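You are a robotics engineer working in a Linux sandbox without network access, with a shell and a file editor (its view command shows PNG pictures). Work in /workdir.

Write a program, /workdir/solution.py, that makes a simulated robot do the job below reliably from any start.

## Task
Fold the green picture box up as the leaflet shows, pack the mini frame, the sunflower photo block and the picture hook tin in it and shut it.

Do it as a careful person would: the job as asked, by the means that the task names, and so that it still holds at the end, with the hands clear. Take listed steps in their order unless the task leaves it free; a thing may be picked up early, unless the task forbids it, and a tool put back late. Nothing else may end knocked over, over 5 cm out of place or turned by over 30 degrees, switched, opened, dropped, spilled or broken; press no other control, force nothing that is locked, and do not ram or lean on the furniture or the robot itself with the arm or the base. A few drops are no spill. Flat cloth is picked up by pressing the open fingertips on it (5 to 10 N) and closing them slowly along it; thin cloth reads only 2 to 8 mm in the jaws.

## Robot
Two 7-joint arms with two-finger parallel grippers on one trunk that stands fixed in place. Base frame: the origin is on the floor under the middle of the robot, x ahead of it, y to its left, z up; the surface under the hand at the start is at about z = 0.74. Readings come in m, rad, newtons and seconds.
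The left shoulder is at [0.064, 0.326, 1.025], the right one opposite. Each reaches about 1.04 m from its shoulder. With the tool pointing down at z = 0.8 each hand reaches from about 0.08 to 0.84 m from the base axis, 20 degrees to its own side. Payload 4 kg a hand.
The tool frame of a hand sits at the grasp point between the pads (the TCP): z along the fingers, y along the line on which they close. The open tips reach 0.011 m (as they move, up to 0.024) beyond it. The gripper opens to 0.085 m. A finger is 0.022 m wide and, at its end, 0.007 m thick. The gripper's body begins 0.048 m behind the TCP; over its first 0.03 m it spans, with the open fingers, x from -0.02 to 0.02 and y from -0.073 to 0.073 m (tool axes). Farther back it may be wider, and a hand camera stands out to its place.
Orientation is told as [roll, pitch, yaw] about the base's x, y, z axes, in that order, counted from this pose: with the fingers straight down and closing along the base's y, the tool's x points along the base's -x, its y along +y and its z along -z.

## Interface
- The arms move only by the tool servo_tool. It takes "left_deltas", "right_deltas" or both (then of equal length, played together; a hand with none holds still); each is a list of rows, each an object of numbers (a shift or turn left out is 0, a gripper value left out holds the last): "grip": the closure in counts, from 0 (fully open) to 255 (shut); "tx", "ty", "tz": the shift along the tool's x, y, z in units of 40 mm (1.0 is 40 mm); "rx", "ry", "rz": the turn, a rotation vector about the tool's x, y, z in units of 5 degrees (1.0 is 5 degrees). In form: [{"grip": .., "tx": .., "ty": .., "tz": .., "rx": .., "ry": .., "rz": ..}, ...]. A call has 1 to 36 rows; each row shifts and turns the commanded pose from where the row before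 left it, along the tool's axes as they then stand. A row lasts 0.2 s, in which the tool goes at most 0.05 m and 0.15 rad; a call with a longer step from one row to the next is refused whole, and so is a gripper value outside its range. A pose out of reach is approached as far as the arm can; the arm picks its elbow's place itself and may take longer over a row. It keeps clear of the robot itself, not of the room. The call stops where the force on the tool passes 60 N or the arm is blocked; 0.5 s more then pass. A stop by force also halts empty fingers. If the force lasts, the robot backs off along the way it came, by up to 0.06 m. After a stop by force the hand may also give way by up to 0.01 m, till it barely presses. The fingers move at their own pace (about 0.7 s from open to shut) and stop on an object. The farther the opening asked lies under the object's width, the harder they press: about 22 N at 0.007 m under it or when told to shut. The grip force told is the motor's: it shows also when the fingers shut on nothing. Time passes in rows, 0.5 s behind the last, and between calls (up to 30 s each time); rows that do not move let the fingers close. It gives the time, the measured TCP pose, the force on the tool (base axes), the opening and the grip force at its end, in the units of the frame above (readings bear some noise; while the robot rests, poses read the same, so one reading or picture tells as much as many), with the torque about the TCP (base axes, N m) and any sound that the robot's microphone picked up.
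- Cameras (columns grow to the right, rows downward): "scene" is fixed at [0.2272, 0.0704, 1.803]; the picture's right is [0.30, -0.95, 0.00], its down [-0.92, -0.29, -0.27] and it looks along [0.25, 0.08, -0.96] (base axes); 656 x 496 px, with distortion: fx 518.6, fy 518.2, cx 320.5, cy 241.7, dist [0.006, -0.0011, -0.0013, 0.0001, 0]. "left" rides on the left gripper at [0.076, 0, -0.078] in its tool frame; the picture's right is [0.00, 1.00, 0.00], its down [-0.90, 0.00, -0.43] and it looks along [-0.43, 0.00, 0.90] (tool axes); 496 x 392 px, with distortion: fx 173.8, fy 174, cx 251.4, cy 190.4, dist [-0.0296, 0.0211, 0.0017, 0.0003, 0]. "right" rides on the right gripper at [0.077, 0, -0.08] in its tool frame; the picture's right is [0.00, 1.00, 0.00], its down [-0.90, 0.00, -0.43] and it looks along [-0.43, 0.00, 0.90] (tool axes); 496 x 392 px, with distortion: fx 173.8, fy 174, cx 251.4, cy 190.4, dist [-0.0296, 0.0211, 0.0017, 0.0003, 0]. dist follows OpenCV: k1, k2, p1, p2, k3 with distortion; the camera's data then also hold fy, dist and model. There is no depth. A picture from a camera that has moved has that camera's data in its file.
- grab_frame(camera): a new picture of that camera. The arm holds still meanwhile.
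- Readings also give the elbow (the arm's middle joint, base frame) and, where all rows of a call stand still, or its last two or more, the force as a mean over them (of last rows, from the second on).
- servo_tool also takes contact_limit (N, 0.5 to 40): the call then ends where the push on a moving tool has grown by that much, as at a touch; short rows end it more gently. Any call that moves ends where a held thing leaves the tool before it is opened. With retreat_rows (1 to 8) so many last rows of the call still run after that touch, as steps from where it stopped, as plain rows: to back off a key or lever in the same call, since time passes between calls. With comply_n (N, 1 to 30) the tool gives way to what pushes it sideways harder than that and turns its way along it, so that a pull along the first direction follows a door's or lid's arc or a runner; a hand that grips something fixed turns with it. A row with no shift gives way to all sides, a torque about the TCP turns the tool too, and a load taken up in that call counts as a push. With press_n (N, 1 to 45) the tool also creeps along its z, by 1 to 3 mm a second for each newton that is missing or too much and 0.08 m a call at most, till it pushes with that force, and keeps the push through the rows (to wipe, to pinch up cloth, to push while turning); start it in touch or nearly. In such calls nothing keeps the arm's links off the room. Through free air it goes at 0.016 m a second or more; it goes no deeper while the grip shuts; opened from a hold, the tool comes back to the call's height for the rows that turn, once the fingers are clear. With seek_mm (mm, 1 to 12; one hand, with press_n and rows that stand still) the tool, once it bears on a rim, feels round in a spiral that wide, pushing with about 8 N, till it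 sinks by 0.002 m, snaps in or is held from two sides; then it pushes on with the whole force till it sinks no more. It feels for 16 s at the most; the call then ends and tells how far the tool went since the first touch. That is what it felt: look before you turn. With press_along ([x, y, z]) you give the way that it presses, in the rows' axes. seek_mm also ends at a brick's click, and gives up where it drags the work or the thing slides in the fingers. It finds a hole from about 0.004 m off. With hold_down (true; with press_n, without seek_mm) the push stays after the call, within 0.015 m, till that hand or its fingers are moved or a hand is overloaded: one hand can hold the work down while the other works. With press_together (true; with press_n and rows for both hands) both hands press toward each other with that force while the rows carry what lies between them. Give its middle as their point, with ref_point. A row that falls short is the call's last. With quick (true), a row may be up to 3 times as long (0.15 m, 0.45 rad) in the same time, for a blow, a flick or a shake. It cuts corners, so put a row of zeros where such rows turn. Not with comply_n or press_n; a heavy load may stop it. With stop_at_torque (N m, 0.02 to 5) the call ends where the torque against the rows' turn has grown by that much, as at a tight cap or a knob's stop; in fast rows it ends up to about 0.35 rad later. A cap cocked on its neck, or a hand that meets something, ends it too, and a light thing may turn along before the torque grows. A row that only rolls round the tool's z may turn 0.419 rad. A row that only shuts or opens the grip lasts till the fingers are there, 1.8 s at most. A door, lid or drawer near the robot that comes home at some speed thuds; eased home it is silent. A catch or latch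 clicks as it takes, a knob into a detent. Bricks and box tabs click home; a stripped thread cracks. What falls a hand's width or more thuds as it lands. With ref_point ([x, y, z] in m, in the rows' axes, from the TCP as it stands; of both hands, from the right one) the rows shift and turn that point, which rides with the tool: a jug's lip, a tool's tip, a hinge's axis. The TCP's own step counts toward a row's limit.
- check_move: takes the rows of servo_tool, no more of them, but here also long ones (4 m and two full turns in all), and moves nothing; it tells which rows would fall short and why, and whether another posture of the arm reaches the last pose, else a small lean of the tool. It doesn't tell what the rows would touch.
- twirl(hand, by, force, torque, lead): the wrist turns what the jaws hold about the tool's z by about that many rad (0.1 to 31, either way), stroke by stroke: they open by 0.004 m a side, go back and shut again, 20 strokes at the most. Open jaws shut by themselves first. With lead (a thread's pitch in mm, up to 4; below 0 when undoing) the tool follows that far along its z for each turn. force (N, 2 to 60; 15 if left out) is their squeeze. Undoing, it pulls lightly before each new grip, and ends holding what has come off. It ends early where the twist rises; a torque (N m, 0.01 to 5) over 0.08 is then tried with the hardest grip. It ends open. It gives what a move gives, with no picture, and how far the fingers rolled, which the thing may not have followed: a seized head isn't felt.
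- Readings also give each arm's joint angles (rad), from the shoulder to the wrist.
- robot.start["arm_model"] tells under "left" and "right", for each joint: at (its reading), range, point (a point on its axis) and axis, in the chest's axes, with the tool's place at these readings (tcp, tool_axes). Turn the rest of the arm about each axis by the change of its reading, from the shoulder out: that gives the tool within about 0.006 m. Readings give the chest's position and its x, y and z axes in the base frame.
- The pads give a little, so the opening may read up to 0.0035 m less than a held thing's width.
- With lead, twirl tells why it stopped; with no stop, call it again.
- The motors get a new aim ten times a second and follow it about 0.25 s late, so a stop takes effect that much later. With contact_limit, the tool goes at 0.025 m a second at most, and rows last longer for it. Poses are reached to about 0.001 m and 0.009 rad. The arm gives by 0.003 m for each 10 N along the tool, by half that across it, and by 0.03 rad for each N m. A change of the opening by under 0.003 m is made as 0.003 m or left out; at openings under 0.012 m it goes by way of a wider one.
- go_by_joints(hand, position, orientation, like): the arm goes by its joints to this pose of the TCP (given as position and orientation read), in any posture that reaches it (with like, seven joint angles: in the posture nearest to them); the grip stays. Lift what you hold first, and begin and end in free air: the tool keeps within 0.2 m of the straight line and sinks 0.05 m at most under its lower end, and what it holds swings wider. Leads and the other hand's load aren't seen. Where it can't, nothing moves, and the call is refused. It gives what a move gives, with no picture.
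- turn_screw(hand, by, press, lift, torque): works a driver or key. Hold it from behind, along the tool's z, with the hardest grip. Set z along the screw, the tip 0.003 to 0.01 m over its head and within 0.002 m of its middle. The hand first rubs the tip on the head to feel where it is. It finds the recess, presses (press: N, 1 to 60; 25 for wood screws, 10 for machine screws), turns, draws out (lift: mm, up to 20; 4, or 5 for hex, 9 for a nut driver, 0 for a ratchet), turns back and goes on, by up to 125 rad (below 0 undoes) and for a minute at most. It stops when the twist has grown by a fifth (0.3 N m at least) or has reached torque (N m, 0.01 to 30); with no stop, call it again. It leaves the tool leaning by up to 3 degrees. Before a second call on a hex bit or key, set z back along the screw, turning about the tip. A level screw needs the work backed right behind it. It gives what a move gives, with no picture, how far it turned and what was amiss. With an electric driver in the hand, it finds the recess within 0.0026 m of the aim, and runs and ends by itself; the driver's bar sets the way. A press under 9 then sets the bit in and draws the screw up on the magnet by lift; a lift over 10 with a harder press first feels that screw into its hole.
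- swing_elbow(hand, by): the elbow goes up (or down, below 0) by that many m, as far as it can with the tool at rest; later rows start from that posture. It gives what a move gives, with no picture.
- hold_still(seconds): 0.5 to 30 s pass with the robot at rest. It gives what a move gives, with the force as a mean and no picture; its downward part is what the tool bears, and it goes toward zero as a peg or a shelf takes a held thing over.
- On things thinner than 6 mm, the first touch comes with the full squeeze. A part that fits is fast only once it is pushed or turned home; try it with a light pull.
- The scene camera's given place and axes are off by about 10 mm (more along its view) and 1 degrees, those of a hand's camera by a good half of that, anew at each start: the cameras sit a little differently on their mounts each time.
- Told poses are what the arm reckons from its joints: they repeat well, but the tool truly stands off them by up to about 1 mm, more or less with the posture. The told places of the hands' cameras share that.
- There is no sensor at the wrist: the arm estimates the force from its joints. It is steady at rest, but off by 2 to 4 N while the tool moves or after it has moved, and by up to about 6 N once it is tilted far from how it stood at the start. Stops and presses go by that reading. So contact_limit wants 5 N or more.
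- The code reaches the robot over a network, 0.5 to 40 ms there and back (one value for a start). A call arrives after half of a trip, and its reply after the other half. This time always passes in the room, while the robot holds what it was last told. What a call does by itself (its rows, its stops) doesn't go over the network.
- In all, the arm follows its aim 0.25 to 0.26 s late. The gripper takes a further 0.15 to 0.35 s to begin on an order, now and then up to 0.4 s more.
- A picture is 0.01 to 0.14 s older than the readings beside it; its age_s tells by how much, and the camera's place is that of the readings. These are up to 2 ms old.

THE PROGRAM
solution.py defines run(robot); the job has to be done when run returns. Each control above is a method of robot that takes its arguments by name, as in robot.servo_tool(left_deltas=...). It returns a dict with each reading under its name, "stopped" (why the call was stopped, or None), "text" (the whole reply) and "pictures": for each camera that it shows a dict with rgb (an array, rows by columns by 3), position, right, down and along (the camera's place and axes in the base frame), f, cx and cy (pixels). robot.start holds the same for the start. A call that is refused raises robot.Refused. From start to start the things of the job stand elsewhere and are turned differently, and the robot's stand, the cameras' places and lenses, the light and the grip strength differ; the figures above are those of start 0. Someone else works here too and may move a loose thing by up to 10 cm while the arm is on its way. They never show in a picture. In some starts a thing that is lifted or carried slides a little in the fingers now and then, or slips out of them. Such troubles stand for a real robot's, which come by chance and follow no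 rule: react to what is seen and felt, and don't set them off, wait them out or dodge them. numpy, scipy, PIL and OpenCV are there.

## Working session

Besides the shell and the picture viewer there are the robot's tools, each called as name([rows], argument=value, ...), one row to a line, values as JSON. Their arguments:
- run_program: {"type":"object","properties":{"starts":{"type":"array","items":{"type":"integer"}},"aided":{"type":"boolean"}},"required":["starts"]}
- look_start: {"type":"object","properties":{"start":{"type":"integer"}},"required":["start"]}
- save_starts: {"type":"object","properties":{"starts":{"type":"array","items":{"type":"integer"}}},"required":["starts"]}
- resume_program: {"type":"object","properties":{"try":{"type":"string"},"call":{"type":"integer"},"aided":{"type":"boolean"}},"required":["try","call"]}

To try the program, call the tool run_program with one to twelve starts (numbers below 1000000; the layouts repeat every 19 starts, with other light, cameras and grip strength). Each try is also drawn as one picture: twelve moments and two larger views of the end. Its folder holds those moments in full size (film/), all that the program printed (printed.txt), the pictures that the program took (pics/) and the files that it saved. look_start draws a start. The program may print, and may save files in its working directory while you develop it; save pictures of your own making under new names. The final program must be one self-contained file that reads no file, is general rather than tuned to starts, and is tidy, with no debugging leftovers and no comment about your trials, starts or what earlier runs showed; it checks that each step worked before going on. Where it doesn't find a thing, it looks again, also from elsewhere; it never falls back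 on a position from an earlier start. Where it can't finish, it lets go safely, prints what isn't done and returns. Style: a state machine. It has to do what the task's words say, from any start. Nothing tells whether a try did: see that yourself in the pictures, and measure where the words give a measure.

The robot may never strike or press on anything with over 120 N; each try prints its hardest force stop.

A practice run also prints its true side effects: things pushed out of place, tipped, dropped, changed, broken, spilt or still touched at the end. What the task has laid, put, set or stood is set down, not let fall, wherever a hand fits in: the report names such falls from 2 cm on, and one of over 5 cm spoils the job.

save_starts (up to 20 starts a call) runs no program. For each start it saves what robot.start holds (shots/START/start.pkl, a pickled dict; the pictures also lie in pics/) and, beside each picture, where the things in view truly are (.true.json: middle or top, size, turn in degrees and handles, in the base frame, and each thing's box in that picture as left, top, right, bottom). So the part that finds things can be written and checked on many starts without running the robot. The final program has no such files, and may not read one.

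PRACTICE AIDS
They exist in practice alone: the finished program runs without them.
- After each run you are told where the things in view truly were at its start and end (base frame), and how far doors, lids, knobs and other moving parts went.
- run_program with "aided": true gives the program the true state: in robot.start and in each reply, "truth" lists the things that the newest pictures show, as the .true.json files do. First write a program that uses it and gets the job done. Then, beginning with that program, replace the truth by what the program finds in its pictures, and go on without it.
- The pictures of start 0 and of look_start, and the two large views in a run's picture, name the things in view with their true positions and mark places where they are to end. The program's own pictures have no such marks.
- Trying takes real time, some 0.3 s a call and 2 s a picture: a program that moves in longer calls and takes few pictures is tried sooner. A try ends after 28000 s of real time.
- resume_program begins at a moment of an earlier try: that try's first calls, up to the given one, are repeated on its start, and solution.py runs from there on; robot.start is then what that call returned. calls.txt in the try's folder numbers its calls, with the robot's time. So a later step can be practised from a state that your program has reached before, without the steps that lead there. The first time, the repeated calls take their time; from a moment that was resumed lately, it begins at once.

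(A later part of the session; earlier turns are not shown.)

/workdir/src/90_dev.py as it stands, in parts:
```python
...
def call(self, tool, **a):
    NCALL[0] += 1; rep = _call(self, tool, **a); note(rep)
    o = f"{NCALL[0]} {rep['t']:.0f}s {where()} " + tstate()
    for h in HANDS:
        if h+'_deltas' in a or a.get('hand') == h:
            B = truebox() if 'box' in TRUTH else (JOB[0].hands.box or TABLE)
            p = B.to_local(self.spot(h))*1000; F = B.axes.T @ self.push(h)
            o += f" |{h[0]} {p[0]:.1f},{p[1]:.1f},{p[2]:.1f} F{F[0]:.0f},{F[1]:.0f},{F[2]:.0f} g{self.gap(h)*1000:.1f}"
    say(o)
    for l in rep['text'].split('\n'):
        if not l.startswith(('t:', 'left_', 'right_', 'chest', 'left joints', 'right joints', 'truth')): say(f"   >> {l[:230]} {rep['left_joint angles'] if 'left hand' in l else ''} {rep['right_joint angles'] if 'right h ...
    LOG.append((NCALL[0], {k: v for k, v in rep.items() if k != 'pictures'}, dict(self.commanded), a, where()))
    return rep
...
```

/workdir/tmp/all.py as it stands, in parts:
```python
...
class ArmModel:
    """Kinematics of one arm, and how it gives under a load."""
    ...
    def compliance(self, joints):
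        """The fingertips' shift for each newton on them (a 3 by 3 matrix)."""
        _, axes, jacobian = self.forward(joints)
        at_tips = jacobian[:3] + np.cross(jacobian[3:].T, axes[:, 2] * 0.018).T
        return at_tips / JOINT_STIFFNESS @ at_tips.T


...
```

run_program(starts=[0,4,5,9,12,14], aided=true)

```text
start 0: the program ran to its end; ended at 885 s after 412 calls; force stops 1, the hardest at 76 N; side effects: none; picture: runs/054_start0/film.png
truly, at the start (base frame, m): green picture box middle [0.552, 0.218, 0.741], turned -10.0 degrees; mini frame middle [0.479, -0.131, 0.748], turned -62.0 degrees; green picture box inside top [0.553, 0.22, 0.743], turned -10.0 degrees; sunflower photo block middle [0.664, -0.159, 0.748], turned -14.0 degrees; picture hook tin middle [0.409, -0.04, 0.748], turned -66.0 degrees; green picture box left side middle [0.431, 0.24, 0.741], turned to 0.0 degrees (shut 90.0, open 0.0); green picture box left back ear middle [0.454, 0.366, 0.741], turned to 0.0 degrees (shut 90.0, open 0.0); green picture box back wall middle [0.575, 0.344, 0.741], turned to -0.0 degrees (shut 90.0, open 0.0); green picture box left front ear middle [0.408, 0.115, 0.741], turned to -0.0 degrees (shut 90.0, open 0.0); green picture box front wall middle [0.529, 0.092, 0.741], turned to -0.0 degrees (shut 90.0, open 0.0); green picture box wall top middle [0.524, 0.062, 0.741], turned to -0.0 degrees (shut 90.0, open 0.0); green picture box right side middle [0.673, 0.196, 0.741], turned to 0.0 degrees (shut 90.0, open 0.0); green picture box left lid wing middle [0.487, 0.489, 0.741], turned to 0.0 degrees (shut 90.0, open 0.0); green picture box inner wall middle [0.518, 0.033, 0.741], turned to 0.0 degrees (shut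 90.0, open 0.0); green picture box right back ear middle [0.696, 0.321, 0.741], turned to 0.0 degrees (shut 90.0, open 0.0); green picture box lid middle [0.598, 0.465, 0.741], turned to 0.0 degrees (shut 90.0, open 0.0)
truly, at the end (base frame, m): green picture box middle [0.531, 0.208, 0.741], turned -1.0 degrees; mini frame middle [0.494, 0.247, 0.751], turned -1.0 degrees; green picture box inside top [0.531, 0.209, 0.743], turned -1.0 degrees; sunflower photo block middle [0.568, 0.252, 0.751], turned 179.0 degrees; picture hook tin middle [0.531, 0.18, 0.751], turned 104.0 degrees; green picture box wall top middle [0.53, 0.109, 0.795], turned to 89.4 degrees (shut 90.0, open 0.0); green picture box front wall middle [0.53, 0.106, 0.768], turned to 89.5 degrees (shut 90.0, open 0.0); green picture box inner wall middle [0.53, 0.113, 0.768], turned to 89.8 degrees (shut 90.0, open 0.0); green picture box right front ear middle [0.598, 0.108, 0.768], turned to 89.6 degrees (shut 90.0, open 0.0); green picture box right back ear middle [0.6, 0.306, 0.768], turned to 88.6 degrees (shut 90.0, open 0.0); green picture box left back ear middle [0.465, 0.306, 0.768], turned to 90.7 degrees (shut 90.0, open 0.0); green picture box right side middle [0.628, 0.206, 0.768], turned to 89.3 degrees (shut 90.0, open 0.0); green picture box left side middle [0.434, 0.209, 0.768], turned to 89.3 degrees (shut 90.0, open 0.0); green picture box back wall middle [0.533, 0.336, 0.741], turned to 0.0 degrees (shut 90.0, open 0.0); green picture box left lid wing middle [0.441, 0.457, 0.782], turned to 88.2 degrees (shut 90.0, open 0.0); green picture box right lid wing middle [0.627, 0.455, 0.782], turned to 86.4 degrees (shut 90.0, open 0.0)
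truly, parts that move: green picture box left side turns from 90 (shut) to 0 (open) degrees: 0 at the start, 0 to 145.8 on the way, 89.3 at the end; green picture box left back ear turns from 90 (shut) to 0 (open) degrees: 0 at the start, -26.4 to 154.9 on the way, 90.7 at the end; green picture box back wall turns from 90 (shut) to 0 (open) degrees: -0 at the start, -0.1 to 83 on the way, 0 at the end; green picture box left front ear turns from 90 (shut) to 0 (open) degrees: -0 at the start, -26.4 to 147 on the way, 89.6 at the end; green picture box front wall turns from 90 (shut) to 0 (open) degrees: -0 at the start, -0 to 94.2 on the way, 89.5 at the end; green picture box wall top turns from 90 (shut) to 0 (open) degrees: -0 at the start, -0 to 98.2 on the way, 89.4 at the end; green picture box right side turns from 90 (shut) to 0 (open) degrees: 0 at the start, 0 to 143.8 on the way, 89.3 at the end; green picture box left lid wing turns from 90 (shut) to 0 (open) degrees: 0 at the start, 0 to 156.5 on the way, 88.2 at the end
Could not pick them up: the mini frame is not in the jaws
Could not shut the lid: stopped in row 8 (left hand): the force on the tool passed its limit at 76 N (the readings are from after the stop); the commanded pose is now the measured one
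Could not shut the lid: the lid stands at 12.1 degrees only
Could not shut the lid: the lid stands at 12.1 degrees only
Could not shut the lid: the lid stands at 12.2 degrees only
Could not shut the lid: the lid stands at 11.3 degrees only
Not done: shut the lid.
Not packed: nothing.
final Ns=89 Fs=89 NF=90 FF=90 NB=91 FB=89 fw=90 wt=89 iw=90 bw=0 lid=11 Nw=88 Fw=86 fl=45

start 4: the program ran to its end; ended at 124 s after 60 calls; force stops 0; side effects: none; picture: runs/054_start4/film.png
truly, at the start (base frame, m): green picture box middle [0.597, 0.294, 0.741], turned -7.0 degrees; mini frame middle [0.484, -0.004, 0.748], turned 146.0 degrees; green picture box inside top [0.597, 0.296, 0.743], turned -7.0 degrees; sunflower photo block middle [0.636, -0.077, 0.748], turned -18.0 degrees; picture hook tin middle [0.804, -0.032, 0.748], turned 157.0 degrees; green picture box left back ear middle [0.492, 0.436, 0.741], turned to 0.0 degrees (shut 90.0, open 0.0); green picture box back wall middle [0.614, 0.421, 0.741], turned to -0.0 degrees (shut 90.0, open 0.0); green picture box left side middle [0.475, 0.31, 0.741], turned to 0.0 degrees (shut 90.0, open 0.0); green picture box left lid wing middle [0.518, 0.561, 0.741], turned to 0.0 degrees (shut 90.0, open 0.0); green picture box lid middle [0.63, 0.543, 0.741], turned to 0.0 degrees (shut 90.0, open 0.0); green picture box right back ear middle [0.736, 0.404, 0.741], turned to 0.0 degrees (shut 90.0, open 0.0); green picture box right side middle [0.719, 0.278, 0.741], turned to 0.0 degrees (shut 90.0, open 0.0); green picture box left front ear middle [0.458, 0.183, 0.741], turned to -0.0 degrees (shut 90.0, open 0.0); green picture box right lid wing middle [0.742, 0.532, 0.741],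 turned to 0.0 degrees (shut 90.0, open 0.0); green picture box front wall middle [0.58, 0.167, 0.741], turned to -0.0 degrees (shut 90.0, open 0.0); mantel clock middle [0.7, -0.295, 0.809], turned -90.0 degrees
truly, at the end (base frame, m): green picture box middle [0.595, 0.293, 0.742], turned -8.0 degrees; mini frame middle [0.484, -0.004, 0.748], turned 146.0 degrees; green picture box inside top [0.595, 0.295, 0.743], turned -8.0 degrees; sunflower photo block middle [0.636, -0.077, 0.748], turned -18.0 degrees; picture hook tin middle [0.804, -0.032, 0.748], turned 157.0 degrees; green picture box right side middle [0.717, 0.276, 0.742], turned to 0.0 degrees (shut 90.0, open 0.0); green picture box front wall middle [0.578, 0.166, 0.742], turned to 0.0 degrees (shut 90.0, open 0.0); green picture box right front ear middle [0.7, 0.15, 0.742], turned to 0.0 degrees (shut 90.0, open 0.0); green picture box wall top middle [0.574, 0.136, 0.742], turned to -0.0 degrees (shut 90.0, open 0.0); green picture box back wall middle [0.612, 0.42, 0.741], turned to -0.0 degrees (shut 90.0, open 0.0); green picture box left side middle [0.473, 0.309, 0.742], turned to 0.0 degrees (shut 90.0, open 0.0); green picture box inner wall middle [0.57, 0.107, 0.742], turned to -0.0 degrees (shut 90.0, open 0.0); green picture box right back ear middle [0.734, 0.403, 0.742], turned to 0.0 degrees (shut 90.0, open 0.0); green picture box left front ear middle [0.456, 0.183, 0.742], turned to 0.0 degrees (shut 90.0, open 0.0); green picture box left back ear middle [0.49, 0.436, 0.742], turned to 0.0 degrees (shut 90.0, open 0.0); green picture box leaflet middle [0.896, 0.293, 0.873], turned -96.0 degrees
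truly, parts that move: green picture box left back ear turns from 90 (shut) to 0 (open) degrees: 0 at the start, 0 to 0 on the way, 0 at the end; green picture box back wall turns from 90 (shut) to 0 (open) degrees: -0 at the start, -0 to -0 on the way, -0 at the end; green picture box left side turns from 90 (shut) to 0 (open) degrees: 0 at the start, 0 to 0 on the way, 0 at the end; green picture box left lid wing turns from 90 (shut) to 0 (open) degrees: 0 at the start, 0 to 0 on the way, 0 at the end; green picture box lid turns from 90 (shut) to 0 (open) degrees: 0 at the start, 0 to 0 on the way, 0 at the end; green picture box right back ear turns from 90 (shut) to 0 (open) degrees: 0 at the start, 0 to 0 on the way, 0 at the end; green picture box right side turns from 90 (shut) to 0 (open) degrees: 0 at the start, 0 to 0 on the way, 0 at the end; green picture box left front ear turns from 90 (shut) to 0 (open) degrees: -0 at the start, -0 to -0 on the way, 0 at the end
Could not fold the near side up: stopped in row 3 (right hand): the arm was blocked; the commanded pose is now the measured one
Could not fold the near side up: stopped in row 3 (right hand): the arm was blocked; the commanded pose is now the measured one
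Could not fold the near side up: stopped in row 3 (right hand): the arm was blocked; the commanded pose is now the measured one
Could not fold the near side up: stopped in row 3 (right hand): the arm was blocked; the commanded pose is now the measured one
Could not fold the near side up: stopped in row 3 (right hand): the arm was blocked; the commanded pose is now the measured one
Not done: fold the near side up; slide the box within reach of both hands; fold the far side up; fold the back ears in; fold the front ears in; fold the front wall up; roll the inner wall over and lock its tabs; make room for the lid; raise the back wall and fold the near wing in; fold the far wing in; fold the flap in; find the things to pack; pick them up; lay them in the box; make room for shutting the box; shut the lid.
Not packed: mini frame, sunflower photo block, picture hook tin.
final Ns=0 Fs=0 NF=0 FF=0 NB=0 FB=0 fw=0 wt=-0 iw=-0 bw=-0 lid=0 Nw=0 Fw=0 fl=0

start 5: the program ran to its end; ended at 116 s after 59 calls; force stops 0; side effects: none; picture: runs/054_start5/film.png
truly, at the start (base frame, m): green picture box middle [0.647, 0.175, 0.741], turned 17.0 degrees; mini frame middle [0.537, -0.145, 0.748], turned 138.0 degrees; green picture box inside top [0.647, 0.177, 0.743], turned 17.0 degrees; sunflower photo block middle [0.647, -0.092, 0.748], turned 87.0 degrees; picture hook tin middle [0.75, -0.118, 0.748], turned -48.0 degrees; green picture box left side middle [0.529, 0.139, 0.741], turned to 0.0 degrees (shut 90.0, open 0.0); green picture box left back ear middle [0.492, 0.261, 0.741], turned to 0.0 degrees (shut 90.0, open 0.0); green picture box back wall middle [0.609, 0.298, 0.741], turned to -0.0 degrees (shut 90.0, open 0.0); green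 picture box left front ear middle [0.567, 0.017, 0.741], turned to -0.0 degrees (shut 90.0, open 0.0); green picture box front wall middle [0.685, 0.053, 0.741], turned to -0.0 degrees (shut 90.0, open 0.0); green picture box left lid wing middle [0.464, 0.385, 0.741], turned to 0.0 degrees (shut 90.0, open 0.0); green picture box wall top middle [0.694, 0.024, 0.741], turned to -0.0 degrees (shut 90.0, open 0.0); green picture box lid middle [0.573, 0.415, 0.741], turned to 0.0 degrees (shut 90.0, open 0.0); green picture box right side middle [0.765, 0.212, 0.741], turned to 0.0 degrees (shut 90.0, open 0.0); green picture box inner wall middle [0.703, -0.004, 0.741], turned to 0.0 degrees (shut 90.0, open 0.0); green picture box right back ear middle [0.727, 0.334, 0.741], turned to 0.0 degrees (shut 90.0, open 0.0)
truly, at the end (base frame, m): green picture box middle [0.646, 0.175, 0.741], turned 17.0 degrees; mini frame middle [0.537, -0.145, 0.748], turned 138.0 degrees; green picture box inside top [0.645, 0.176, 0.743], turned 17.0 degrees; sunflower photo block middle [0.647, -0.092, 0.748], turned 87.0 degrees; picture hook tin middle [0.75, -0.118, 0.748], turned -48.0 degrees; green picture box right side middle [0.763, 0.211, 0.742], turned to 0.0 degrees (shut 90.0, open 0.0); green picture box front wall middle [0.684, 0.052, 0.742], turned to 0.0 degrees (shut 90.0, open 0.0); green picture box right front ear middle [0.801, 0.089, 0.742], turned to 0.0 degrees (shut 90.0, open 0.0); green picture box wall top middle [0.692, 0.024, 0.742], turned to -0.0 degrees (shut 90.0, open 0.0); green picture box inner wall middle [0.701, -0.005, 0.742], turned to -0.0 degrees (shut 90.0, open 0.0); green picture box left side middle [0.528, 0.138, 0.742], turned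 to 0.0 degrees (shut 90.0, open 0.0); green picture box back wall middle [0.608, 0.297, 0.741], turned to 0.0 degrees (shut 90.0, open 0.0); green picture box right back ear middle [0.726, 0.333, 0.742], turned to 0.0 degrees (shut 90.0, open 0.0); green picture box left front ear middle [0.566, 0.017, 0.742], turned to 0.0 degrees (shut 90.0, open 0.0); green picture box left back ear middle [0.491, 0.26, 0.742], turned to 0.0 degrees (shut 90.0, open 0.0); green picture box leaflet middle [0.987, 0.179, 0.873], turned -77.0 degrees
truly, parts that move: green picture box left side turns from 90 (shut) to 0 (open) degrees: 0 at the start, 0 to 0 on the way, 0 at the end; green picture box left back ear turns from 90 (shut) to 0 (open) degrees: 0 at the start, 0 to 0 on the way, 0 at the end; green picture box back wall turns from 90 (shut) to 0 (open) degrees: -0 at the start, -0 to -0 on the way, 0 at the end; green picture box left front ear turns from 90 (shut) to 0 (open) degrees: -0 at the start, -0 to -0 on the way, 0 at the end; green picture box front wall turns from 90 (shut) to 0 (open) degrees: -0 at the start, -0 to -0 on the way, 0 at the end; green picture box left lid wing turns from 90 (shut) to 0 (open) degrees: 0 at the start, 0 to 0 on the way, 0 at the end; green picture box wall top turns from 90 (shut) to 0 (open) degrees: -0 at the start, -0 to -0 on the way, -0 at the end; green picture box lid turns from 90 (shut) to 0 (open) degrees: 0 at the start, 0 to 0 on the way, -0 at the end
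Could not fold the near side up: stopped in row 3 (right hand): the arm was blocked; the commanded pose is now the measured one
Could not fold the near side up: stopped in row 3 (right hand): the arm was blocked; the commanded pose is now the measured one
Could not fold the near side up: stopped in row 3 (right hand): the arm was blocked; the commanded pose is now the measured one
Could not fold the near side up: stopped in row 3 (right hand): the arm was blocked; the commanded pose is now the measured one
Could not fold the near side up: stopped in row 3 (right hand): the arm was blocked; the commanded pose is now the measured one
Not done: fold the near side up; slide the box within reach of both hands; fold the far side up; fold the back ears in; fold the front ears in; fold the front wall up; roll the inner wall over and lock its tabs; make room for the lid; raise the back wall and fold the near wing in; fold the far wing in; fold the flap in; find the things to pack; pick them up; lay them in the box; make room for shutting the box; shut the lid.
Not packed: mini frame, sunflower photo block, picture hook tin.
final Ns=0 Fs=0 NF=0 FF=0 NB=0 FB=0 fw=0 wt=-0 iw=-0 bw=0 lid=-0 Nw=0 Fw=0 fl=0

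start 9: the program ran to its end; ended at 1006 s after 427 calls; force stops 0; side effects: none; picture: runs/054_start9/film.png
truly, at the start (base frame, m): green picture box middle [0.442, 0.236, 0.741], turned -18.0 degrees; mini frame middle [0.641, -0.14, 0.748], turned -137.0 degrees; green picture box inside top [0.443, 0.238, 0.743], turned -18.0 degrees; sunflower photo block middle [0.386, -0.121, 0.748], turned 110.0 degrees; picture hook tin middle [0.474, -0.119, 0.748], turned 168.0 degrees; minute hand middle [0.567, -0.354, 0.826], turned to 0.0 degrees (shut 0.0, open 360.0); mantel clock middle [0.6, -0.345, 0.809], turned -90.0 degrees; green picture box right side middle [0.559, 0.198, 0.741], turned to 0.0 degrees (shut 90.0, open 0.0); green picture box right front ear middle [0.519, 0.077, 0.741], turned to -0.0 degrees (shut 90.0, open 0.0); green picture box front wall middle [0.402, 0.115, 0.741], turned to -0.0 degrees (shut 90.0, open 0.0); green picture box leaflet middle [0.736, 0.175, 0.873], turned -86.0 degrees; green picture box right back ear middle [0.599, 0.319, 0.741], turned to 0.0 degrees (shut 90.0, open 0.0); green picture box back wall middle [0.483, 0.358, 0.741], turned to -0.0 degrees (shut 90.0, open 0.0); green picture box wall top middle [0.392, 0.086, 0.741], turned to -0.0 degrees (shut 90.0, open 0.0); green picture box inner wall middle [0.383, 0.059, 0.741], turned to 0.0 degrees (shut 90.0, open 0.0); green picture box left side middle [0.326, 0.275, 0.741], turned to 0.0 degrees (shut 90.0, open 0.0)
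truly, at the end (base frame, m): green picture box middle [0.451, 0.15, 0.741], turned 18.0 degrees; mini frame middle [0.641, -0.14, 0.748], turned -137.0 degrees; green picture box inside top [0.451, 0.152, 0.743], turned 18.0 degrees; sunflower photo block middle [0.386, -0.121, 0.748], turned 110.0 degrees; green picture box wall top middle [0.481, 0.056, 0.795], turned to 86.8 degrees (shut 90.0, open 0.0); green picture box inner wall middle [0.48, 0.06, 0.769], turned to 92.4 degrees (shut 90.0, open 0.0); green picture box right side middle [0.543, 0.18, 0.768], turned to 89.0 degrees (shut 90.0, open 0.0); green picture box front wall middle [0.482, 0.053, 0.768], turned to 89.5 degrees (shut 90.0, open 0.0); green picture box left side middle [0.359, 0.121, 0.768], turned to 89.0 degrees (shut 90.0, open 0.0); green picture box right front ear middle [0.546, 0.077, 0.769], turned to 89.6 degrees (shut 90.0, open 0.0); green picture box right back ear middle [0.486, 0.264, 0.768], turned to 90.3 degrees (shut 90.0, open 0.0); green picture box lid flap middle [0.359, 0.438, 0.918], turned to -0.9 degrees (shut 90.0, open 0.0); green picture box left back ear middle [0.357, 0.223, 0.768], turned to 91.2 degrees (shut 90.0, open 0.0); green picture box back wall middle [0.413, 0.269, 0.755], turned to 30.5 degrees (shut 90.0, open 0.0); green picture box lid middle [0.385, 0.357, 0.836], turned to 13.6 degrees (shut 90.0, open 0.0); green picture box left lid wing middle [0.301, 0.317, 0.853], turned to 90.0 degrees (shut 90.0, open 0.0)
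truly, parts that move: minute hand turns from 0 (shut) to 360 (open) degrees: 0 at the start, 0 to 0 on the way, 0 at the end; green picture box right side turns from 90 (shut) to 0 (open) degrees: 0 at the start, 0 to 145.5 on the way, 89 at the end; green picture box right front ear turns from 90 (shut) to 0 (open) degrees: -0 at the start, -25.5 to 145.1 on the way, 89.6 at the end; green picture box front wall turns from 90 (shut) to 0 (open) degrees: -0 at the start, -0 to 93.6 on the way, 89.5 at the end; green picture box right back ear turns from 90 (shut) to 0 (open) degrees: 0 at the start, -25.5 to 154 on the way, 90.3 at the end; green picture box back wall turns from 90 (shut) to 0 (open) degrees: -0 at the start, -0 to 81.5 on the way, 30.5 at the end; green picture box wall top turns from 90 (shut) to 0 (open) degrees: -0 at the start, -0 to 97.2 on the way, 86.8 at the end; green picture box inner wall turns from 90 (shut) to 0 (open) degrees: 0 at the start, 0 to 109.1 on the way, 92.4 at the end
Could not fold the far wing in: the far wing stands at 73.5 degrees only
Could not fold the far wing in: the far wing stands at 73.5 degrees only
Could not fold the far wing in: the far wing stands at 73.5 degrees only
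Could not fold the far wing in: the far wing stands at 73.5 degrees only
Could not fold the far wing in: the far wing stands at 73.5 degrees only
Not done: fold the far wing in; fold the flap in; find the things to pack; pick them up; lay them in the box; make room for shutting the box; shut the lid.
Not packed: mini frame, sunflower photo block, picture hook tin.
final Ns=89 Fs=89 NF=90 FF=90 NB=91 FB=90 fw=90 wt=87 iw=92 bw=30 lid=14 Nw=90 Fw=74 fl=-1

start 12: the program ran to its end; ended at 930 s after 436 calls; force stops 0; side effects: none; picture: runs/054_start12/film.png
truly, at the start (base frame, m): green picture box middle [0.598, 0.225, 0.741], turned 26.0 degrees; mini frame middle [0.654, -0.105, 0.748], turned 11.0 degrees; green picture box inside top [0.598, 0.226, 0.743], turned 26.0 degrees; sunflower photo block middle [0.495, -0.104, 0.748], turned -10.0 degrees; picture hook tin middle [0.459, -0.009, 0.748], turned 38.0 degrees; green picture box back wall middle [0.543, 0.34, 0.741], turned to -0.0 degrees (shut 90.0, open 0.0); green picture box left back ear middle [0.432, 0.286, 0.741], turned to 0.0 degrees (shut 90.0, open 0.0); green picture box lid middle [0.49, 0.451, 0.741], turned to 0.0 degrees (shut 90.0, open 0.0); green picture box right back ear middle [0.654, 0.393, 0.741], turned to 0.0 degrees (shut 90.0, open 0.0); green picture box left lid wing middle [0.386, 0.406, 0.741], turned to 0.0 degrees (shut 90.0, open 0.0); green picture box left side middle [0.487, 0.171, 0.741], turned to 0.0 degrees (shut 90.0, open 0.0); green picture box right lid wing middle [0.59, 0.503, 0.741], turned to 0.0 degrees (shut 90.0, open 0.0); green picture box right side middle [0.709, 0.278, 0.741], turned to 0.0 degrees (shut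 90.0, open 0.0); green picture box lid flap middle [0.438, 0.558, 0.741], turned to 0.0 degrees (shut 90.0, open 0.0); mantel clock middle [0.75, -0.345, 0.809], turned -90.0 degrees; green picture box left front ear middle [0.543, 0.057, 0.741], turned to -0.0 degrees (shut 90.0, open 0.0)
truly, at the end (base frame, m): green picture box middle [0.535, 0.202, 0.741], turned -4.0 degrees; mini frame middle [0.501, 0.244, 0.751], turned -4.0 degrees; green picture box inside top [0.535, 0.203, 0.743], turned -4.0 degrees; sunflower photo block middle [0.575, 0.239, 0.751], turned -5.0 degrees; picture hook tin middle [0.531, 0.172, 0.751], turned 114.0 degrees; green picture box wall top middle [0.529, 0.103, 0.795], turned to 84.5 degrees (shut 90.0, open 0.0); green picture box front wall middle [0.529, 0.1, 0.768], turned to 89.5 degrees (shut 90.0, open 0.0); green picture box inner wall middle [0.529, 0.107, 0.769], turned to 94.7 degrees (shut 90.0, open 0.0); green picture box right front ear middle [0.596, 0.099, 0.769], turned to 89.6 degrees (shut 90.0, open 0.0); green picture box left back ear middle [0.474, 0.303, 0.769], turned to 92.0 degrees (shut 90.0, open 0.0); green picture box right back ear middle [0.609, 0.297, 0.769], turned to 88.0 degrees (shut 90.0, open 0.0); green picture box left side middle [0.438, 0.208, 0.768], turned to 89.0 degrees (shut 90.0, open 0.0); green picture box right side middle [0.632, 0.196, 0.768], turned to 89.0 degrees (shut 90.0, open 0.0); green picture box back wall middle [0.543, 0.33, 0.741], turned to 0.0 degrees (shut 90.0, open 0.0); green picture box left lid wing middle [0.459, 0.456, 0.781], turned to 91.0 degrees (shut 90.0, open 0.0); green picture box right lid wing middle [0.643, 0.444, 0.781], turned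 to 89.4 degrees (shut 90.0, open 0.0)
truly, parts that move: green picture box back wall turns from 90 (shut) to 0 (open) degrees: -0 at the start, -0.4 to 81.6 on the way, 0 at the end; green picture box left back ear turns from 90 (shut) to 0 (open) degrees: 0 at the start, -27.9 to 157.1 on the way, 92 at the end; green picture box lid turns from 90 (shut) to 0 (open) degrees: 0 at the start, -0.2 to 39.5 on the way, 11 at the end; green picture box right back ear turns from 90 (shut) to 0 (open) degrees: 0 at the start, -22.7 to 151 on the way, 88 at the end; green picture box left lid wing turns from 90 (shut) to 0 (open) degrees: 0 at the start, -0.1 to 154.9 on the way, 91 at the end; green picture box left side turns from 90 (shut) to 0 (open) degrees: 0 at the start, 0 to 146.6 on the way, 89 at the end; green picture box right lid wing turns from 90 (shut) to 0 (open) degrees: 0 at the start, -0.2 to 158.2 on the way, 89.4 at the end; green picture box right side turns from 90 (shut) to 0 (open) degrees: 0 at the start, 0 to 144.5 on the way, 89 at the end
Could not slide the box within reach of both hands: the right hand does not reach
The right hand did not come free: the right hand does not reach
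Could not slide the box within reach of both hands: the right hand does not reach
The right hand did not come free: the right hand does not reach
Could not shut the lid: the lid stands at 11.0 degrees only
Could not shut the lid: the lid stands at 11.0 degrees only
Could not shut the lid: the lid stands at 11.0 degrees only
Could not shut the lid: the lid stands at 11.0 degrees only
Could not shut the lid: the lid stands at 11.0 degrees only
Not done: shut the lid.
Not packed: nothing.
final Ns=89 Fs=89 NF=90 FF=90 NB=92 FB=88 fw=90 wt=84 iw=95 bw=0 lid=11 Nw=91 Fw=89 fl=63

start 14: the program ran to its end; ended at 878 s after 411 calls; force stops 2, the hardest at 69 N; side effects: none; picture: runs/054_start14/film.png
truly, at the start (base frame, m): green picture box middle [0.455, 0.093, 0.741], turned -18.0 degrees; mini frame middle [0.441, -0.227, 0.748], turned 90.0 degrees; green picture box inside top [0.455, 0.095, 0.743], turned -18.0 degrees; sunflower photo block middle [0.564, -0.21, 0.748], turned -175.0 degrees; picture hook tin middle [0.629, -0.077, 0.748], turned -111.0 degrees; green picture box back wall middle [0.494, 0.215, 0.741], turned to -0.0 degrees (shut 90.0, open 0.0); green picture box right back ear middle [0.611, 0.176, 0.741], turned to 0.0 degrees (shut 90.0, open 0.0); mantel clock middle [0.6, -0.395, 0.809], turned -90.0 degrees; green picture box lid middle [0.532, 0.332, 0.741], turned to 0.0 degrees (shut 90.0, open 0.0); green picture box left back ear middle [0.377, 0.252, 0.741], turned to 0.0 degrees (shut 90.0, open 0.0); green picture box right front ear middle [0.532, -0.066, 0.741], turned to -0.0 degrees (shut 90.0, open 0.0); green picture box right lid wing middle [0.641, 0.3, 0.741], turned to 0.0 degrees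 (shut 90.0, open 0.0); green picture box inner wall middle [0.396, -0.085, 0.741], turned to 0.0 degrees (shut 90.0, open 0.0); green picture box right side middle [0.572, 0.055, 0.741], turned to 0.0 degrees (shut 90.0, open 0.0); green picture box left lid wing middle [0.426, 0.37, 0.741], turned to 0.0 degrees (shut 90.0, open 0.0); green picture box left side middle [0.337, 0.131, 0.741], turned to 0.0 degrees (shut 90.0, open 0.0)
truly, at the end (base frame, m): green picture box middle [0.427, 0.085, 0.741], turned -11.0 degrees; mini frame middle [0.397, 0.125, 0.751], turned 170.0 degrees; green picture box inside top [0.427, 0.087, 0.743], turned -11.0 degrees; sunflower photo block middle [0.47, 0.115, 0.751], turned 170.0 degrees; picture hook tin middle [0.421, 0.053, 0.751], turned 69.0 degrees; green picture box wall top middle [0.408, -0.012, 0.794], turned to 90.6 degrees (shut 90.0, open 0.0); green picture box front wall middle [0.408, -0.015, 0.768], turned to 89.5 degrees (shut 90.0, open 0.0); green picture box inner wall middle [0.409, -0.008, 0.768], turned to 88.6 degrees (shut 90.0, open 0.0); green picture box right front ear middle [0.475, -0.024, 0.768], turned to 89.6 degrees (shut 90.0, open 0.0); green picture box right back ear middle [0.512, 0.169, 0.768], turned to 89.6 degrees (shut 90.0, open 0.0); green picture box left back ear middle [0.379, 0.194, 0.768], turned to 90.6 degrees (shut 90.0, open 0.0); green picture box right side middle [0.522, 0.067, 0.768], turned to 89.4 degrees (shut 90.0, open 0.0); green picture box left side middle [0.332, 0.103, 0.768], turned to 89.4 degrees (shut 90.0, open 0.0); green picture box back wall middle [0.451, 0.211, 0.741], turned to 0.0 degrees (shut 90.0, open 0.0); green picture box right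 lid wing middle [0.564, 0.312, 0.783], turned to 89.5 degrees (shut 90.0, open 0.0); green picture box left lid wing middle [0.382, 0.346, 0.783], turned to 88.2 degrees (shut 90.0, open 0.0)
truly, parts that move: green picture box back wall turns from 90 (shut) to 0 (open) degrees: -0 at the start, -0.1 to 81 on the way, 0 at the end; green picture box right back ear turns from 90 (shut) to 0 (open) degrees: 0 at the start, -26.7 to 152.1 on the way, 89.6 at the end; green picture box lid turns from 90 (shut) to 0 (open) degrees: 0 at the start, -0.2 to 41.7 on the way, 12.1 at the end; green picture box left back ear turns from 90 (shut) to 0 (open) degrees: 0 at the start, -27.9 to 155.6 on the way, 90.6 at the end; green picture box right front ear turns from 90 (shut) to 0 (open) degrees: -0 at the start, -26.7 to 145.4 on the way, 89.6 at the end; green picture box right lid wing turns from 90 (shut) to 0 (open) degrees: 0 at the start, -0.1 to 150.4 on the way, 89.5 at the end; green picture box inner wall turns from 90 (shut) to 0 (open) degrees: 0 at the start, 0 to 109.6 on the way, 88.6 at the end; green picture box right side turns from 90 (shut) to 0 (open) degrees: 0 at the start, 0 to 145.9 on the way, 89.4 at the end
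Could not fold the front ears in: stopped in row 4 (right hand): the force on the tool passed its limit at 64 N (the readings are from after the stop); the commanded pose is now the measured one
Could not shut the lid: stopped in row 8 (left hand): the force on the tool passed its limit at 69 N (the readings are from after the stop); the commanded pose is now the measured one
Could not shut the lid: the lid stands at 12.6 degrees only
Could not shut the lid: the lid stands at 12.6 degrees only
Could not shut the lid: the lid stands at 12.6 degrees only
Could not shut the lid: the lid stands at 12.1 degrees only
Not done: shut the lid.
Not packed: nothing.
final Ns=89 Fs=89 NF=90 FF=90 NB=91 FB=90 fw=90 wt=91 iw=89 bw=0 lid=12 Nw=88 Fw=90 fl=68
```

```bash
cd /workdir; grep -E "LOC|!!|>>" runs/054_start0/trace.txt | cut -c1-110 | head -48; echo; awk '/== SHUT try 0/,/== SHUT try 1/' runs/054_start0/trace.txt | cut -c1-150; awk '/== NEAR_WING/,/== FAR_WING/' runs/054_start0/trace.txt | cut -c1-150
```

```text
25 LOC 0.5532,0.2182,-10.3 err 1.1,0.4,0.1 Ns=2/0
33 LOC 0.5530,0.2178,-10.3 err 1.1,0.0,-0.1 Ns=10/16
40 LOC 0.5530,0.2177,-10.4 err 1.0,-0.1,0.0 Ns=86/86
46 LOC 0.5524,0.2178,-10.4 err 0.4,-0.2,-0.2
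54 LOC 0.5525,0.2182,-10.3 err 0.5,0.3,0.0 Fs=0/0
62 LOC 0.5513,0.2173,-10.2 err 0.2,0.4,0.0 Fs=14/13
69 LOC 0.5512,0.2167,-10.1 err 1.2,-0.1,0.1 Fs=86/85
77 LOC 0.5513,0.2166,-9.9 err 0.2,0.6,0.1 Fs=76/75 FB=90/89
85 LOC 0.5505,0.2163,-10.1 err -0.5,0.2,0.1 Ns=86/78 NB=90/91
95 LOC 0.5511,0.2165,-10.1 err 0.2,-0.5,-0.0 fw=0/0 wt=0/-0 iw=0/-0
103 LOC 0.5509,0.2173,-10.2 err -0.2,0.3,-0.0 Fs=78/78 FF=88/86
111 LOC 0.5509,0.2180,-10.2 err -0.1,-0.0,0.0 Ns=82/80 NF=86/87
120 LOC 0.5507,0.2182,-10.3 err 0.8,-0.6,-0.0 fw=94/39
   >> stopped in row 3 (right hand): the held thing left the tool; the commanded pose is now the measured one 
   >> heard: click, click  
150 LOC 0.5506,0.2189,-10.3 err -0.4,-0.1,0.1 Ns=92/90 Fs=104/90
153 LOC 0.5512,0.2188,-10.2 err 0.3,-0.2,0.2
166 LOC 0.5275,0.2196,-1.1 err 1.5,-0.4,0.3 bw=0/0 lid=0/-0 Nw=0/0
189 LOC 0.5298,0.2179,-1.9 err 0.8,-0.0,0.2 bw=90/34 lid=88/28 Nw=120/156
209 LOC 0.5266,0.2186,-0.7 err 0.6,-0.4,0.2 bw=90/38 lid=88/25 Fw=120/154
218 LOC 0.5265,0.2182,-0.8 err 0.5,-0.8,0.1 bw=90/31 lid=88/24 fl=76/54
227 LOC 0.5270,0.2190,-0.6 err 1.0,0.0,0.3
!! the mini frame is not in the jaws
241 LOC 0.5268,0.2191,-0.6 err 0.8,0.1,0.3
250 LOC 0.5272,0.2182,-0.4 err 1.2,-0.8,0.6
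260 LOC 0.5245,0.2191,-0.8 err 0.4,1.1,0.3
269 LOC 0.5246,0.2189,-0.6 err 0.6,0.9,0.5
279 LOC 0.5270,0.2198,-0.8 err 1.0,1.8,0.3
288 LOC 0.5271,0.2183,-0.7 err 1.1,0.3,0.4
297 LOC 0.5269,0.2191,-0.7 err 0.9,1.2,0.5
300 LOC 0.5270,0.2189,-0.7 err 0.9,0.9,0.5
   >> stops so far: 1, the hardest at 76 N  
   >> stopped in row 8 (left hand): the force on the tool passed its limit at 76 N (the readings are from afte
!! stopped in row 8 (left hand): the force on the tool passed its limit at 76 N (the readings are from after t
   >> stops so far: 1, the hardest at 76 N  
   >> stops so far: 1, the hardest at 76 N  
   >> stops so far: 1, the hardest at 76 N  
   >> stops so far: 1, the hardest at 76 N  
311 LOC 0.5326,0.2041,-0.3 err 0.6,0.2,0.4
   >> stops so far: 1, the hardest at 76 N  
   >> stops so far: 1, the hardest at 76 N  
   >> stops so far: 1, the hardest at 76 N  
   >> stops so far: 1, the hardest at 76 N  
   >> left hand out of reach, approached as far as the arm can: row 1 [-0.55, 1.038, 0.012, 1.426, -0.726, 1.3
   >> stops so far: 1, the hardest at 76 N  
   >> stops so far: 1, the hardest at 76 N  
   >> stops so far: 1, the hardest at 76 N  
   >> stops so far: 1, the hardest at 76 N  

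== SHUT try 0 after call 297
300 LOC 0.5270,0.2189,-0.7 err 0.9,0.9,0.5
301 686s shut_lid:1093  |r 1.4,-128.0,24.7 F-2,-1,0 g85.0
302 687s shut_lid:1094 box=0.526,0.220,0.741,-1,0 bw=30 |r 0.9,-112.8,24.3 F-2,1,-0 g85.0
303 691s shut_lid:1095  |l 0.4,249.9,290.7 F2,0,0 g19.5
304 693s shut_lid:1096 box=0.532,0.204,0.742,-1,0 bw=6 lid=39 fl=46 |l -1.4,280.1,137.5 F2,-2,-1 g19.9
   >> stops so far: 1, the hardest at 76 N  
   >> stopped in row 8 (left hand): the force on the tool passed its limit at 76 N (the readings are from after the stop); the commanded pose is now t
!! stopped in row 8 (left hand): the force on the tool passed its limit at 76 N (the readings are from after the stop); the commanded pose is now the 
305 695s let_go:1310 box=0.532,0.204,0.741,-1,0 bw=11 lid=29 fl=45 |l 0.5,279.3,142.4 F0,0,-2 g45.2
   >> stops so far: 1, the hardest at 76 N  
306 696s let_go:1311 lid=19 |l -0.4,280.1,252.7 F2,-2,-0 g45.2
   >> stops so far: 1, the hardest at 76 N  
307 698s let_go:1310  |r -0.6,-113.0,23.0 F-2,0,0 g85.0
   >> stops so far: 1, the hardest at 76 N  
308 699s let_go:1311  |r -0.2,-113.9,134.1 F-1,1,1 g85.0
   >> stops so far: 1, the hardest at 76 N  
== SHUT try 1 after call 308
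== NEAR_WING try 0 after call 158
159 382s hold_tray:1485  |l -0.7,227.3,287.9 F2,2,-2 g60.5
160 386s hold:837  |r 1.7,-1.4,17.2 F-3,-0,0 g85.0
161 388s hold:838  |r 0.3,-2.3,7.4 F-3,-4,-18 g85.4
162 389s hold:838  |r -0.5,-2.4,7.6 F-3,-2,-19 g86.2
163 390s hold:838  |r -1.6,-2.1,7.0 F-4,-5,-24 g86.6
166 LOC 0.5275,0.2196,-1.1 err 1.5,-0.4,0.3 bw=0/0 lid=0/-0 Nw=0/0
167 397s take_wing:1012 box=0.526,0.219,0.741,-1,0  |l -123.4,290.6,12.2 F1,-0,-1 g85.0
168 399s catch_edge:854 box=0.526,0.218,0.741,-1,0  |l -122.2,289.7,1.0 F0,-15,-8 g85.4
169 401s take_wing:1019 box=0.526,0.217,0.741,-1,0 bw=6 lid=18 Nw=1 |l -122.6,272.6,86.5 F4,-10,-3 g85.4
170 402s take_wing:1019 bw=0 |l -122.5,221.0,150.8 F5,-7,-7 g85.4
171 404s take_wing:1019 bw=7 |l -120.3,112.5,166.9 F2,-2,-1 g85.0
172 407s take_wing:1021 bw=8 |l -122.6,154.2,156.0 F3,1,-1 g3.1
173 411s take_wing:1025 box=0.526,0.217,0.742,-1,0 bw=82 |l -121.8,102.2,202.7 F3,-5,12 g3.5
174 417s bend_wing:1029 box=0.528,0.218,0.741,-2,0 bw=77 Nw=130 |l -73.1,74.9,203.1 F10,-1,4 g3.9
175 420s bend_wing:1030 
176 424s bend_wing:1031 bw=47 Nw=75 |l -100.1,100.7,191.6 F-2,2,1 g3.1
177 426s bend_wing:1033 bw=32 lid=27 Nw=74 |l -100.3,100.9,191.4 F-0,0,1 g19.9
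178 427s bend_wing:1034  |l -107.0,82.6,222.5 F2,-0,-1 g19.9
179 430s squeeze_wing:1052  |l -151.7,67.6,188.5 F-1,-0,-0 g60.1
180 435s squeeze_wing:1053 box=0.528,0.217,0.741,-1,0 bw=50 |l -112.1,126.7,192.3 F1,-2,-2 g60.1
181 437s squeeze_wing:1055 Nw=78 |l -100.4,127.8,191.2 F3,-1,-0 g37.1
182 438s squeeze_wing:1056 bw=55 lid=34 Nw=110 |l -93.9,122.1,192.8 F4,-1,2 g32.0
183 440s squeeze_wing:1057 box=0.528,0.218,0.741,-1,0 bw=52 lid=37 Nw=130 fl=1 |l -82.3,124.6,192.7 F7,0,-2 g27.3
184 442s squeeze_wing:1058 box=0.529,0.218,0.741,-2,0 Nw=156 fl=-1 |l -75.8,129.5,193.0 F3,-1,-2 g14.8
185 450s squeeze_wing:1059 
186 455s squeeze_wing:1060 bw=34 lid=28 |l -6.9,229.3,287.1 F2,1,0 g60.8
189 LOC 0.5298,0.2179,-1.9 err 0.8,-0.0,0.2 bw=90/34 lid=88/28 Nw=120/156
== FAR_WING try 0 after call 189
```

```bash
cd /workdir && sed -i "s/'right joints', 'truth'))/'right joints', 'truth', 'stops so far'))/" src/90_dev.py; t(){ awk "/== $2/,/== $3/" runs/054_start$1/trace.txt | grep -v "stops so far" | cut -c1-${4:-130}; }; t 9 "FAR_WING try 0" "FAR_WING try 1" | head -24; t 14 "FRONT_EARS try 0" "FRONT_EARS try 1"|head -14; t 12 "PLACE_BLANK try 0" "PLACE_BLANK try 1" 190; t 4 "NEAR_SIDE try 0" "NEAR_SIDE try 1" | head -6;  t 5 "NEAR_SIDE try 0" "NEAR_SIDE try 1" | head -5; grep -h ">>" runs/054_start{9,12,14}/trace.txt | grep -v "stops so" | cut -c1-90 | sort | uniq -c
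```

```text
== FAR_WING try 0 after call 196
197 471s take_wing:1017 box=0.472,0.142,0.741,-1,0  |l 120.1,213.0,170.3 F1,1,-3 g85.1
198 473s take_wing:1019 bw=48 |l 119.1,99.2,195.1 F2,0,-2 g85.1
199 475s take_wing:1021  |l 121.5,139.1,185.3 F-0,3,-2 g2.9
200 478s take_wing:1025 box=0.472,0.142,0.744,-1,2 bw=82 |l 121.2,103.5,204.3 F0,-1,12 g2.9
201 484s bend_wing:1029 box=0.471,0.142,0.743,-1,1 bw=77 lid=18 Fw=130 |l 72.5,78.9,203.9 F-6,-2,6 g3.5
202 487s bend_wing:1030 
203 490s bend_wing:1031 box=0.471,0.141,0.741,-1,0 bw=57 Fw=75 |l 99.1,109.8,198.1 F0,-2,-6 g3.3
204 493s bend_wing:1033 bw=34 lid=16 Fw=74 |l 98.9,107.7,199.9 F-1,0,-1 g20.0
205 495s bend_wing:1034  |l 104.6,92.0,227.1 F-0,-2,0 g20.0
206 498s squeeze_wing:1052  |l 150.2,71.1,190.1 F2,1,-2 g60.1
207 503s squeeze_wing:1053 box=0.466,0.144,0.741,2,0 bw=54 |l 123.3,121.7,194.1 F-1,1,-0 g60.5
208 505s squeeze_wing:1055 bw=58 Fw=80 |l 111.5,121.5,192.8 F-4,1,1 g37.6
209 506s squeeze_wing:1056 bw=56 Fw=90 |l 103.1,116.4,194.6 F-1,1,-1 g31.7
210 507s squeeze_wing:1057 box=0.464,0.145,0.741,3,0 Fw=107 |l 98.5,117.9,195.6 F-9,2,-3 g24.9
211 509s squeeze_wing:1058 box=0.461,0.147,0.741,5,0 bw=57 Fw=110 |l 98.1,119.8,195.7 F-9,-1,-0 g14.1
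212 517s squeeze_wing:1059 box=0.460,0.147,0.741,5,0 Fw=109
213 522s squeeze_wing:1060 box=0.461,0.147,0.741,5,0 bw=32 Fw=74 |l 35.7,224.5,289.2 F-0,1,-0 g60.5
216 LOC 0.4603,0.1466,4.6 err -0.8,-0.4,-0.5 bw=90/32 lid=88/16 Fw=120/74
217 528s squeeze_wing:1052  |l 149.9,69.1,188.9 F2,0,-2 g60.5
218 533s squeeze_wing:1053 box=0.457,0.149,0.741,9,0 bw=49 Fw=90 fl=-5 |l 126.1,118.8,195.1 F-7,-2,-2 g60.1
219 535s squeeze_wing:1055 bw=51 fl=-1 |l 111.2,118.6,193.0 F-2,1,0 g37.6
220 536s squeeze_wing:1056  |l 102.3,113.8,194.6 F-0,-1,1 g31.7
221 538s squeeze_wing:1057 Fw=116 |l 93.6,117.6,195.2 F-6,-0,-1 g24.9
== FRONT_EARS try 0 after call 90
91 223s release:844  |r -12.8,-20.2,7.8 F-0,3,-12 g85.8
92 224s release:844  |r -13.6,-20.9,91.5 F-1,-0,-1 g85.1
93 228s stand_by:849  |r -0.0,-189.8,124.5 F-3,-1,0 g85.1
94 233s hold:837  |l -1.4,41.9,15.7 F1,1,-0 g85.1
95 235s hold:838  |l -1.0,42.0,7.5 F-1,4,-14 g85.8
96 236s hold:838  |l -1.0,42.0,7.4 F-0,4,-16 g85.8
97 237s hold:838  |l -3.2,41.9,6.8 F-4,7,-35 g86.4
100 LOC 0.4265,0.0916,-11.4 err -0.6,0.5,0.4 fw=0/0 wt=0/-0 iw=0/-0
101 244s fold_ear:893  |r 120.5,-134.5,73.8 F-1,1,-0 g0.0
102 247s fold_ear:894 box=0.426,0.092,0.741,-12,0 Fs=81 FF=145 |r 62.8,-68.1,19.8 F-1,1,0 g0.0
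103 256s fold_ear:895 
104 258s fold_ear:896 FF=86 |r 62.3,-127.0,78.1 F-2,-0,1 g0.0
105 262s stand_by:849  |r 1.0,-189.9,124.4 F-1,1,1 g85.1
== PLACE_BLANK try 0 after call 40
41 115s release:844  |r 46.2,-34.0,12.5 F-2,1,2 g85.1
42 117s release:844  |r 47.6,-34.9,101.3 F-2,-1,1 g85.1
43 121s stand_by:849  |r 2.4,-177.0,129.9 F-3,0,1 g85.1
   >> right hand out of reach, approached as far as the arm can: row 13 (row 13: joint 4 at its end (1 is at the shoulder); short by 0.013 m and 0.105 rad)  [0.429, 1.346, -0.757, 0.086, 0.4
!! the right hand does not reach
44 123s let_go:1310  |l -68.6,80.6,86.7 F-0,1,-0 g85.1
45 124s let_go:1311  |l -69.1,80.4,196.7 F-1,0,-2 g85.1
46 126s let_go:1310  |r 2.3,-176.5,129.5 F-2,-0,-0 g85.1
47 127s let_go:1311  |r 0.2,-176.3,147.0 F-2,1,-2 g85.1
   >> right hand out of reach, approached as far as the arm can: row 2 (row 2: joint 4 at its end (1 is at the shoulder); short by 0.01 m and 0.0 rad)  [0.449, 1.342, -0.754, 0.021, 0.469, 1
== PLACE_BLANK try 1 after call 47
== NEAR_SIDE try 0 after call 18
19 69s hold:837  |r 37.8,-18.6,20.0 F2,0,1 g85.1
20 71s hold:838 box=0.597,0.294,0.741,-8,0  |r 34.8,-18.7,7.2 F-2,-4,-18 g86.1
21 71s hold:838  |r 34.4,-18.7,6.9 F-2,-1,-18 g86.1
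22 73s hold:838  |r 32.3,-18.9,7.2 F3,1,-1 g86.1
   >> stopped in row 3 (right hand): the arm was blocked; the commanded pose is now the measured one  [0.485, 1.372, -0.74, 0.689,
== NEAR_SIDE try 0 after call 18
19 60s hold:837  |r 44.9,-33.7,18.0 F-1,0,0 g85.3
20 61s hold:838  |r 42.3,-32.5,7.3 F-6,-4,-20 g86.1
21 62s hold:838  |r 42.2,-32.4,7.3 F-5,-1,-18 g86.1
22 64s hold:838  |r 40.9,-31.7,8.3 F-2,-1,-2 g86.1
      3    >> heard: click, click  
      1    >> left hand out of reach, approached as far as the arm can: row 1 [-0.204, 0.944, 0.25
      1    >> left hand out of reach, approached as far as the arm can: row 1 [-0.279, 0.935, 0.12
      1    >> left hand out of reach, approached as far as the arm can: row 1 [-0.4, 0.939, -0.054
      1    >> left hand out of reach, approached as far as the arm can: row 1 [-0.436, 1.075, 0.18
      1    >> left hand out of reach, approached as far as the arm can: row 1 [-0.478, 1.079, 0.10
      1    >> left hand out of reach, approached as far as the arm can: row 1 [-0.511, 1.072, 0.03
      1    >> left hand out of reach, approached as far as the arm can: row 1 [-0.55, 1.082, -0.03
      1    >> left hand out of reach, approached as far as the arm can: row 1 [-0.552, 0.967, -0.2
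      1    >> left hand out of reach, approached as far as the arm can: row 1 [-0.597, 1.089, -0.1
      1    >> right hand out of reach, approached as far as the arm can: row 13 (row 13: joint 4 a
      4    >> right hand out of reach, approached as far as the arm can: row 2 (row 2: joint 4 at 
      1    >> stopped in row 1 (right hand): the force on the tool changed by as much as was asked
      2    >> stopped in row 3 (right hand): the held thing left the tool; the commanded pose is n
      1    >> stopped in row 4 (left hand): the held thing left the tool; the commanded pose is no
      1    >> stopped in row 4 (right hand): the force on the tool passed its limit at 64 N (the r
      5    >> stopped in row 5 (right hand): the held thing left the tool; the commanded pose is n
      1    >> stopped in row 7 (right hand): the held thing left the tool; the commanded pose is n
      1    >> stopped in row 8 (left hand): the force on the tool passed its limit at 69 N (the re
```

```bash
cd /workdir && grep -B4 -A6 "passed its limit at 64" runs/054_start14/trace.txt | head -12| grep -v "stops so" | cut -c1-130; grep -h -A3 "hold:837" runs/054_start{0,12}/trace.txt | grep -v "^--" | awk 'NR%4==0 || NR%4==3' | cut -c1-110; python3 - <<'E'
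exec(open('dev/lib.py').read())
for s,n in ((4,22),(5,22),(12,22),(0,22)):
    L={e[0]:e for e in pickle.load(open(f'runs/054_start{s}/log.pkl','rb'))}; st=pickle.load(open(f'shots/{s}/start.pkl','rb'))
    M=ArmModel(st['arm_model']['right'],np.array(st['chest position'])); a=L[n][3]; C=M.compliance(np.array(L[n-1][1]['right_joint angles']))
    print(s,a['press_n'],np.round(a['press_along'],2),C@(0,0,-42)*1000,L[n][1]['right_force'])
E
```

```text
108 LOC 0.4265,0.0928,-11.5 err 0.3,0.9,0.4 Fs=82/81 FF=86/86
109 268s fold_ear:893  |r -122.0,-133.3,73.7 F-1,1,0 g0.0
110 270s fold_ear:894 Ns=78 NF=-10 |r -128.0,-132.7,39.7 F-2,1,0 g0.0
   >> stopped in row 4 (right hand): the force on the tool passed its limit at 64 N (the readings are from after the stop); the co
!! stopped in row 4 (right hand): the force on the tool passed its limit at 64 N (the readings are from after the stop); the comma
111 271s let_go:1310 Ns=84 NF=0 |r -128.7,-133.1,41.3 F1,1,1 g24.8
112 273s let_go:1311 NF=-7 |r -127.8,-132.6,151.4 F-1,1,1 g24.8
113 274s release:844  |l -2.8,42.4,7.4 F2,0,-3 g86.1
21 65s hold:838  |r 41.0,-22.0,6.9 F-5,-2,-18 g86.6
22 66s hold:838  |r 39.1,-21.6,6.7 F-10,-2,-30 g87.0
50 131s hold:838  |r -17.0,-20.7,7.7 F-1,-3,-17 g85.4
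51 132s hold:838  |r -17.1,-20.9,7.7 F-0,-6,-32 g85.4
91 231s hold:838  |l -1.9,39.9,7.4 F-0,2,-18 g85.4
92 232s hold:838 box=0.551,0.217,0.741,-10,0  |l -4.3,38.6,6.5 F-5,7,-35 g86.6
162 389s hold:838  |r -0.5,-2.4,7.6 F-3,-2,-19 g86.2
163 390s hold:838  |r -1.6,-2.1,7.0 F-4,-5,-24 g86.6
21 72s hold:838  |r 41.7,-31.8,7.1 F-6,-0,-18 g86.5
22 73s hold:838  |r 40.0,-30.9,6.6 F-8,2,-30 g86.8
65 163s hold:838  |r -14.4,-20.3,7.7 F-0,-7,-18 g85.5
66 164s hold:838  |r -14.5,-20.4,7.7 F1,-10,-31 g85.5
106 263s hold:838  |l -2.3,40.2,7.7 F-5,2,-19 g86.1
107 264s hold:838  |l -3.8,39.8,7.0 F-6,4,-36 g86.5
180 423s hold:838  |r -3.0,-1.4,7.4 F-4,-5,-18 g86.1
181 424s hold:838  |r -3.0,-1.4,7.3 F-3,-4,-25 g86.1
4 39.48513251683444 [-0.61 -0.41  0.68] [-17.27 -14.49 -50.16] [-3.1, -0.7, 1.2]
5 39.426587103125506 [-0.54 -0.45  0.71] [-17.21 -11.02 -45.46] [1.3, 1.0, 1.7]
12 39.3715372959601 [-0.51 -0.46  0.73] [-15.77 -12.31 -45.33] [8.0, 2.1, 30.2]
0 37.799030343429514 [-0.6  -0.5   0.62] [-15.31 -14.77 -39.46] [9.8, 0.0, 30.1]
```

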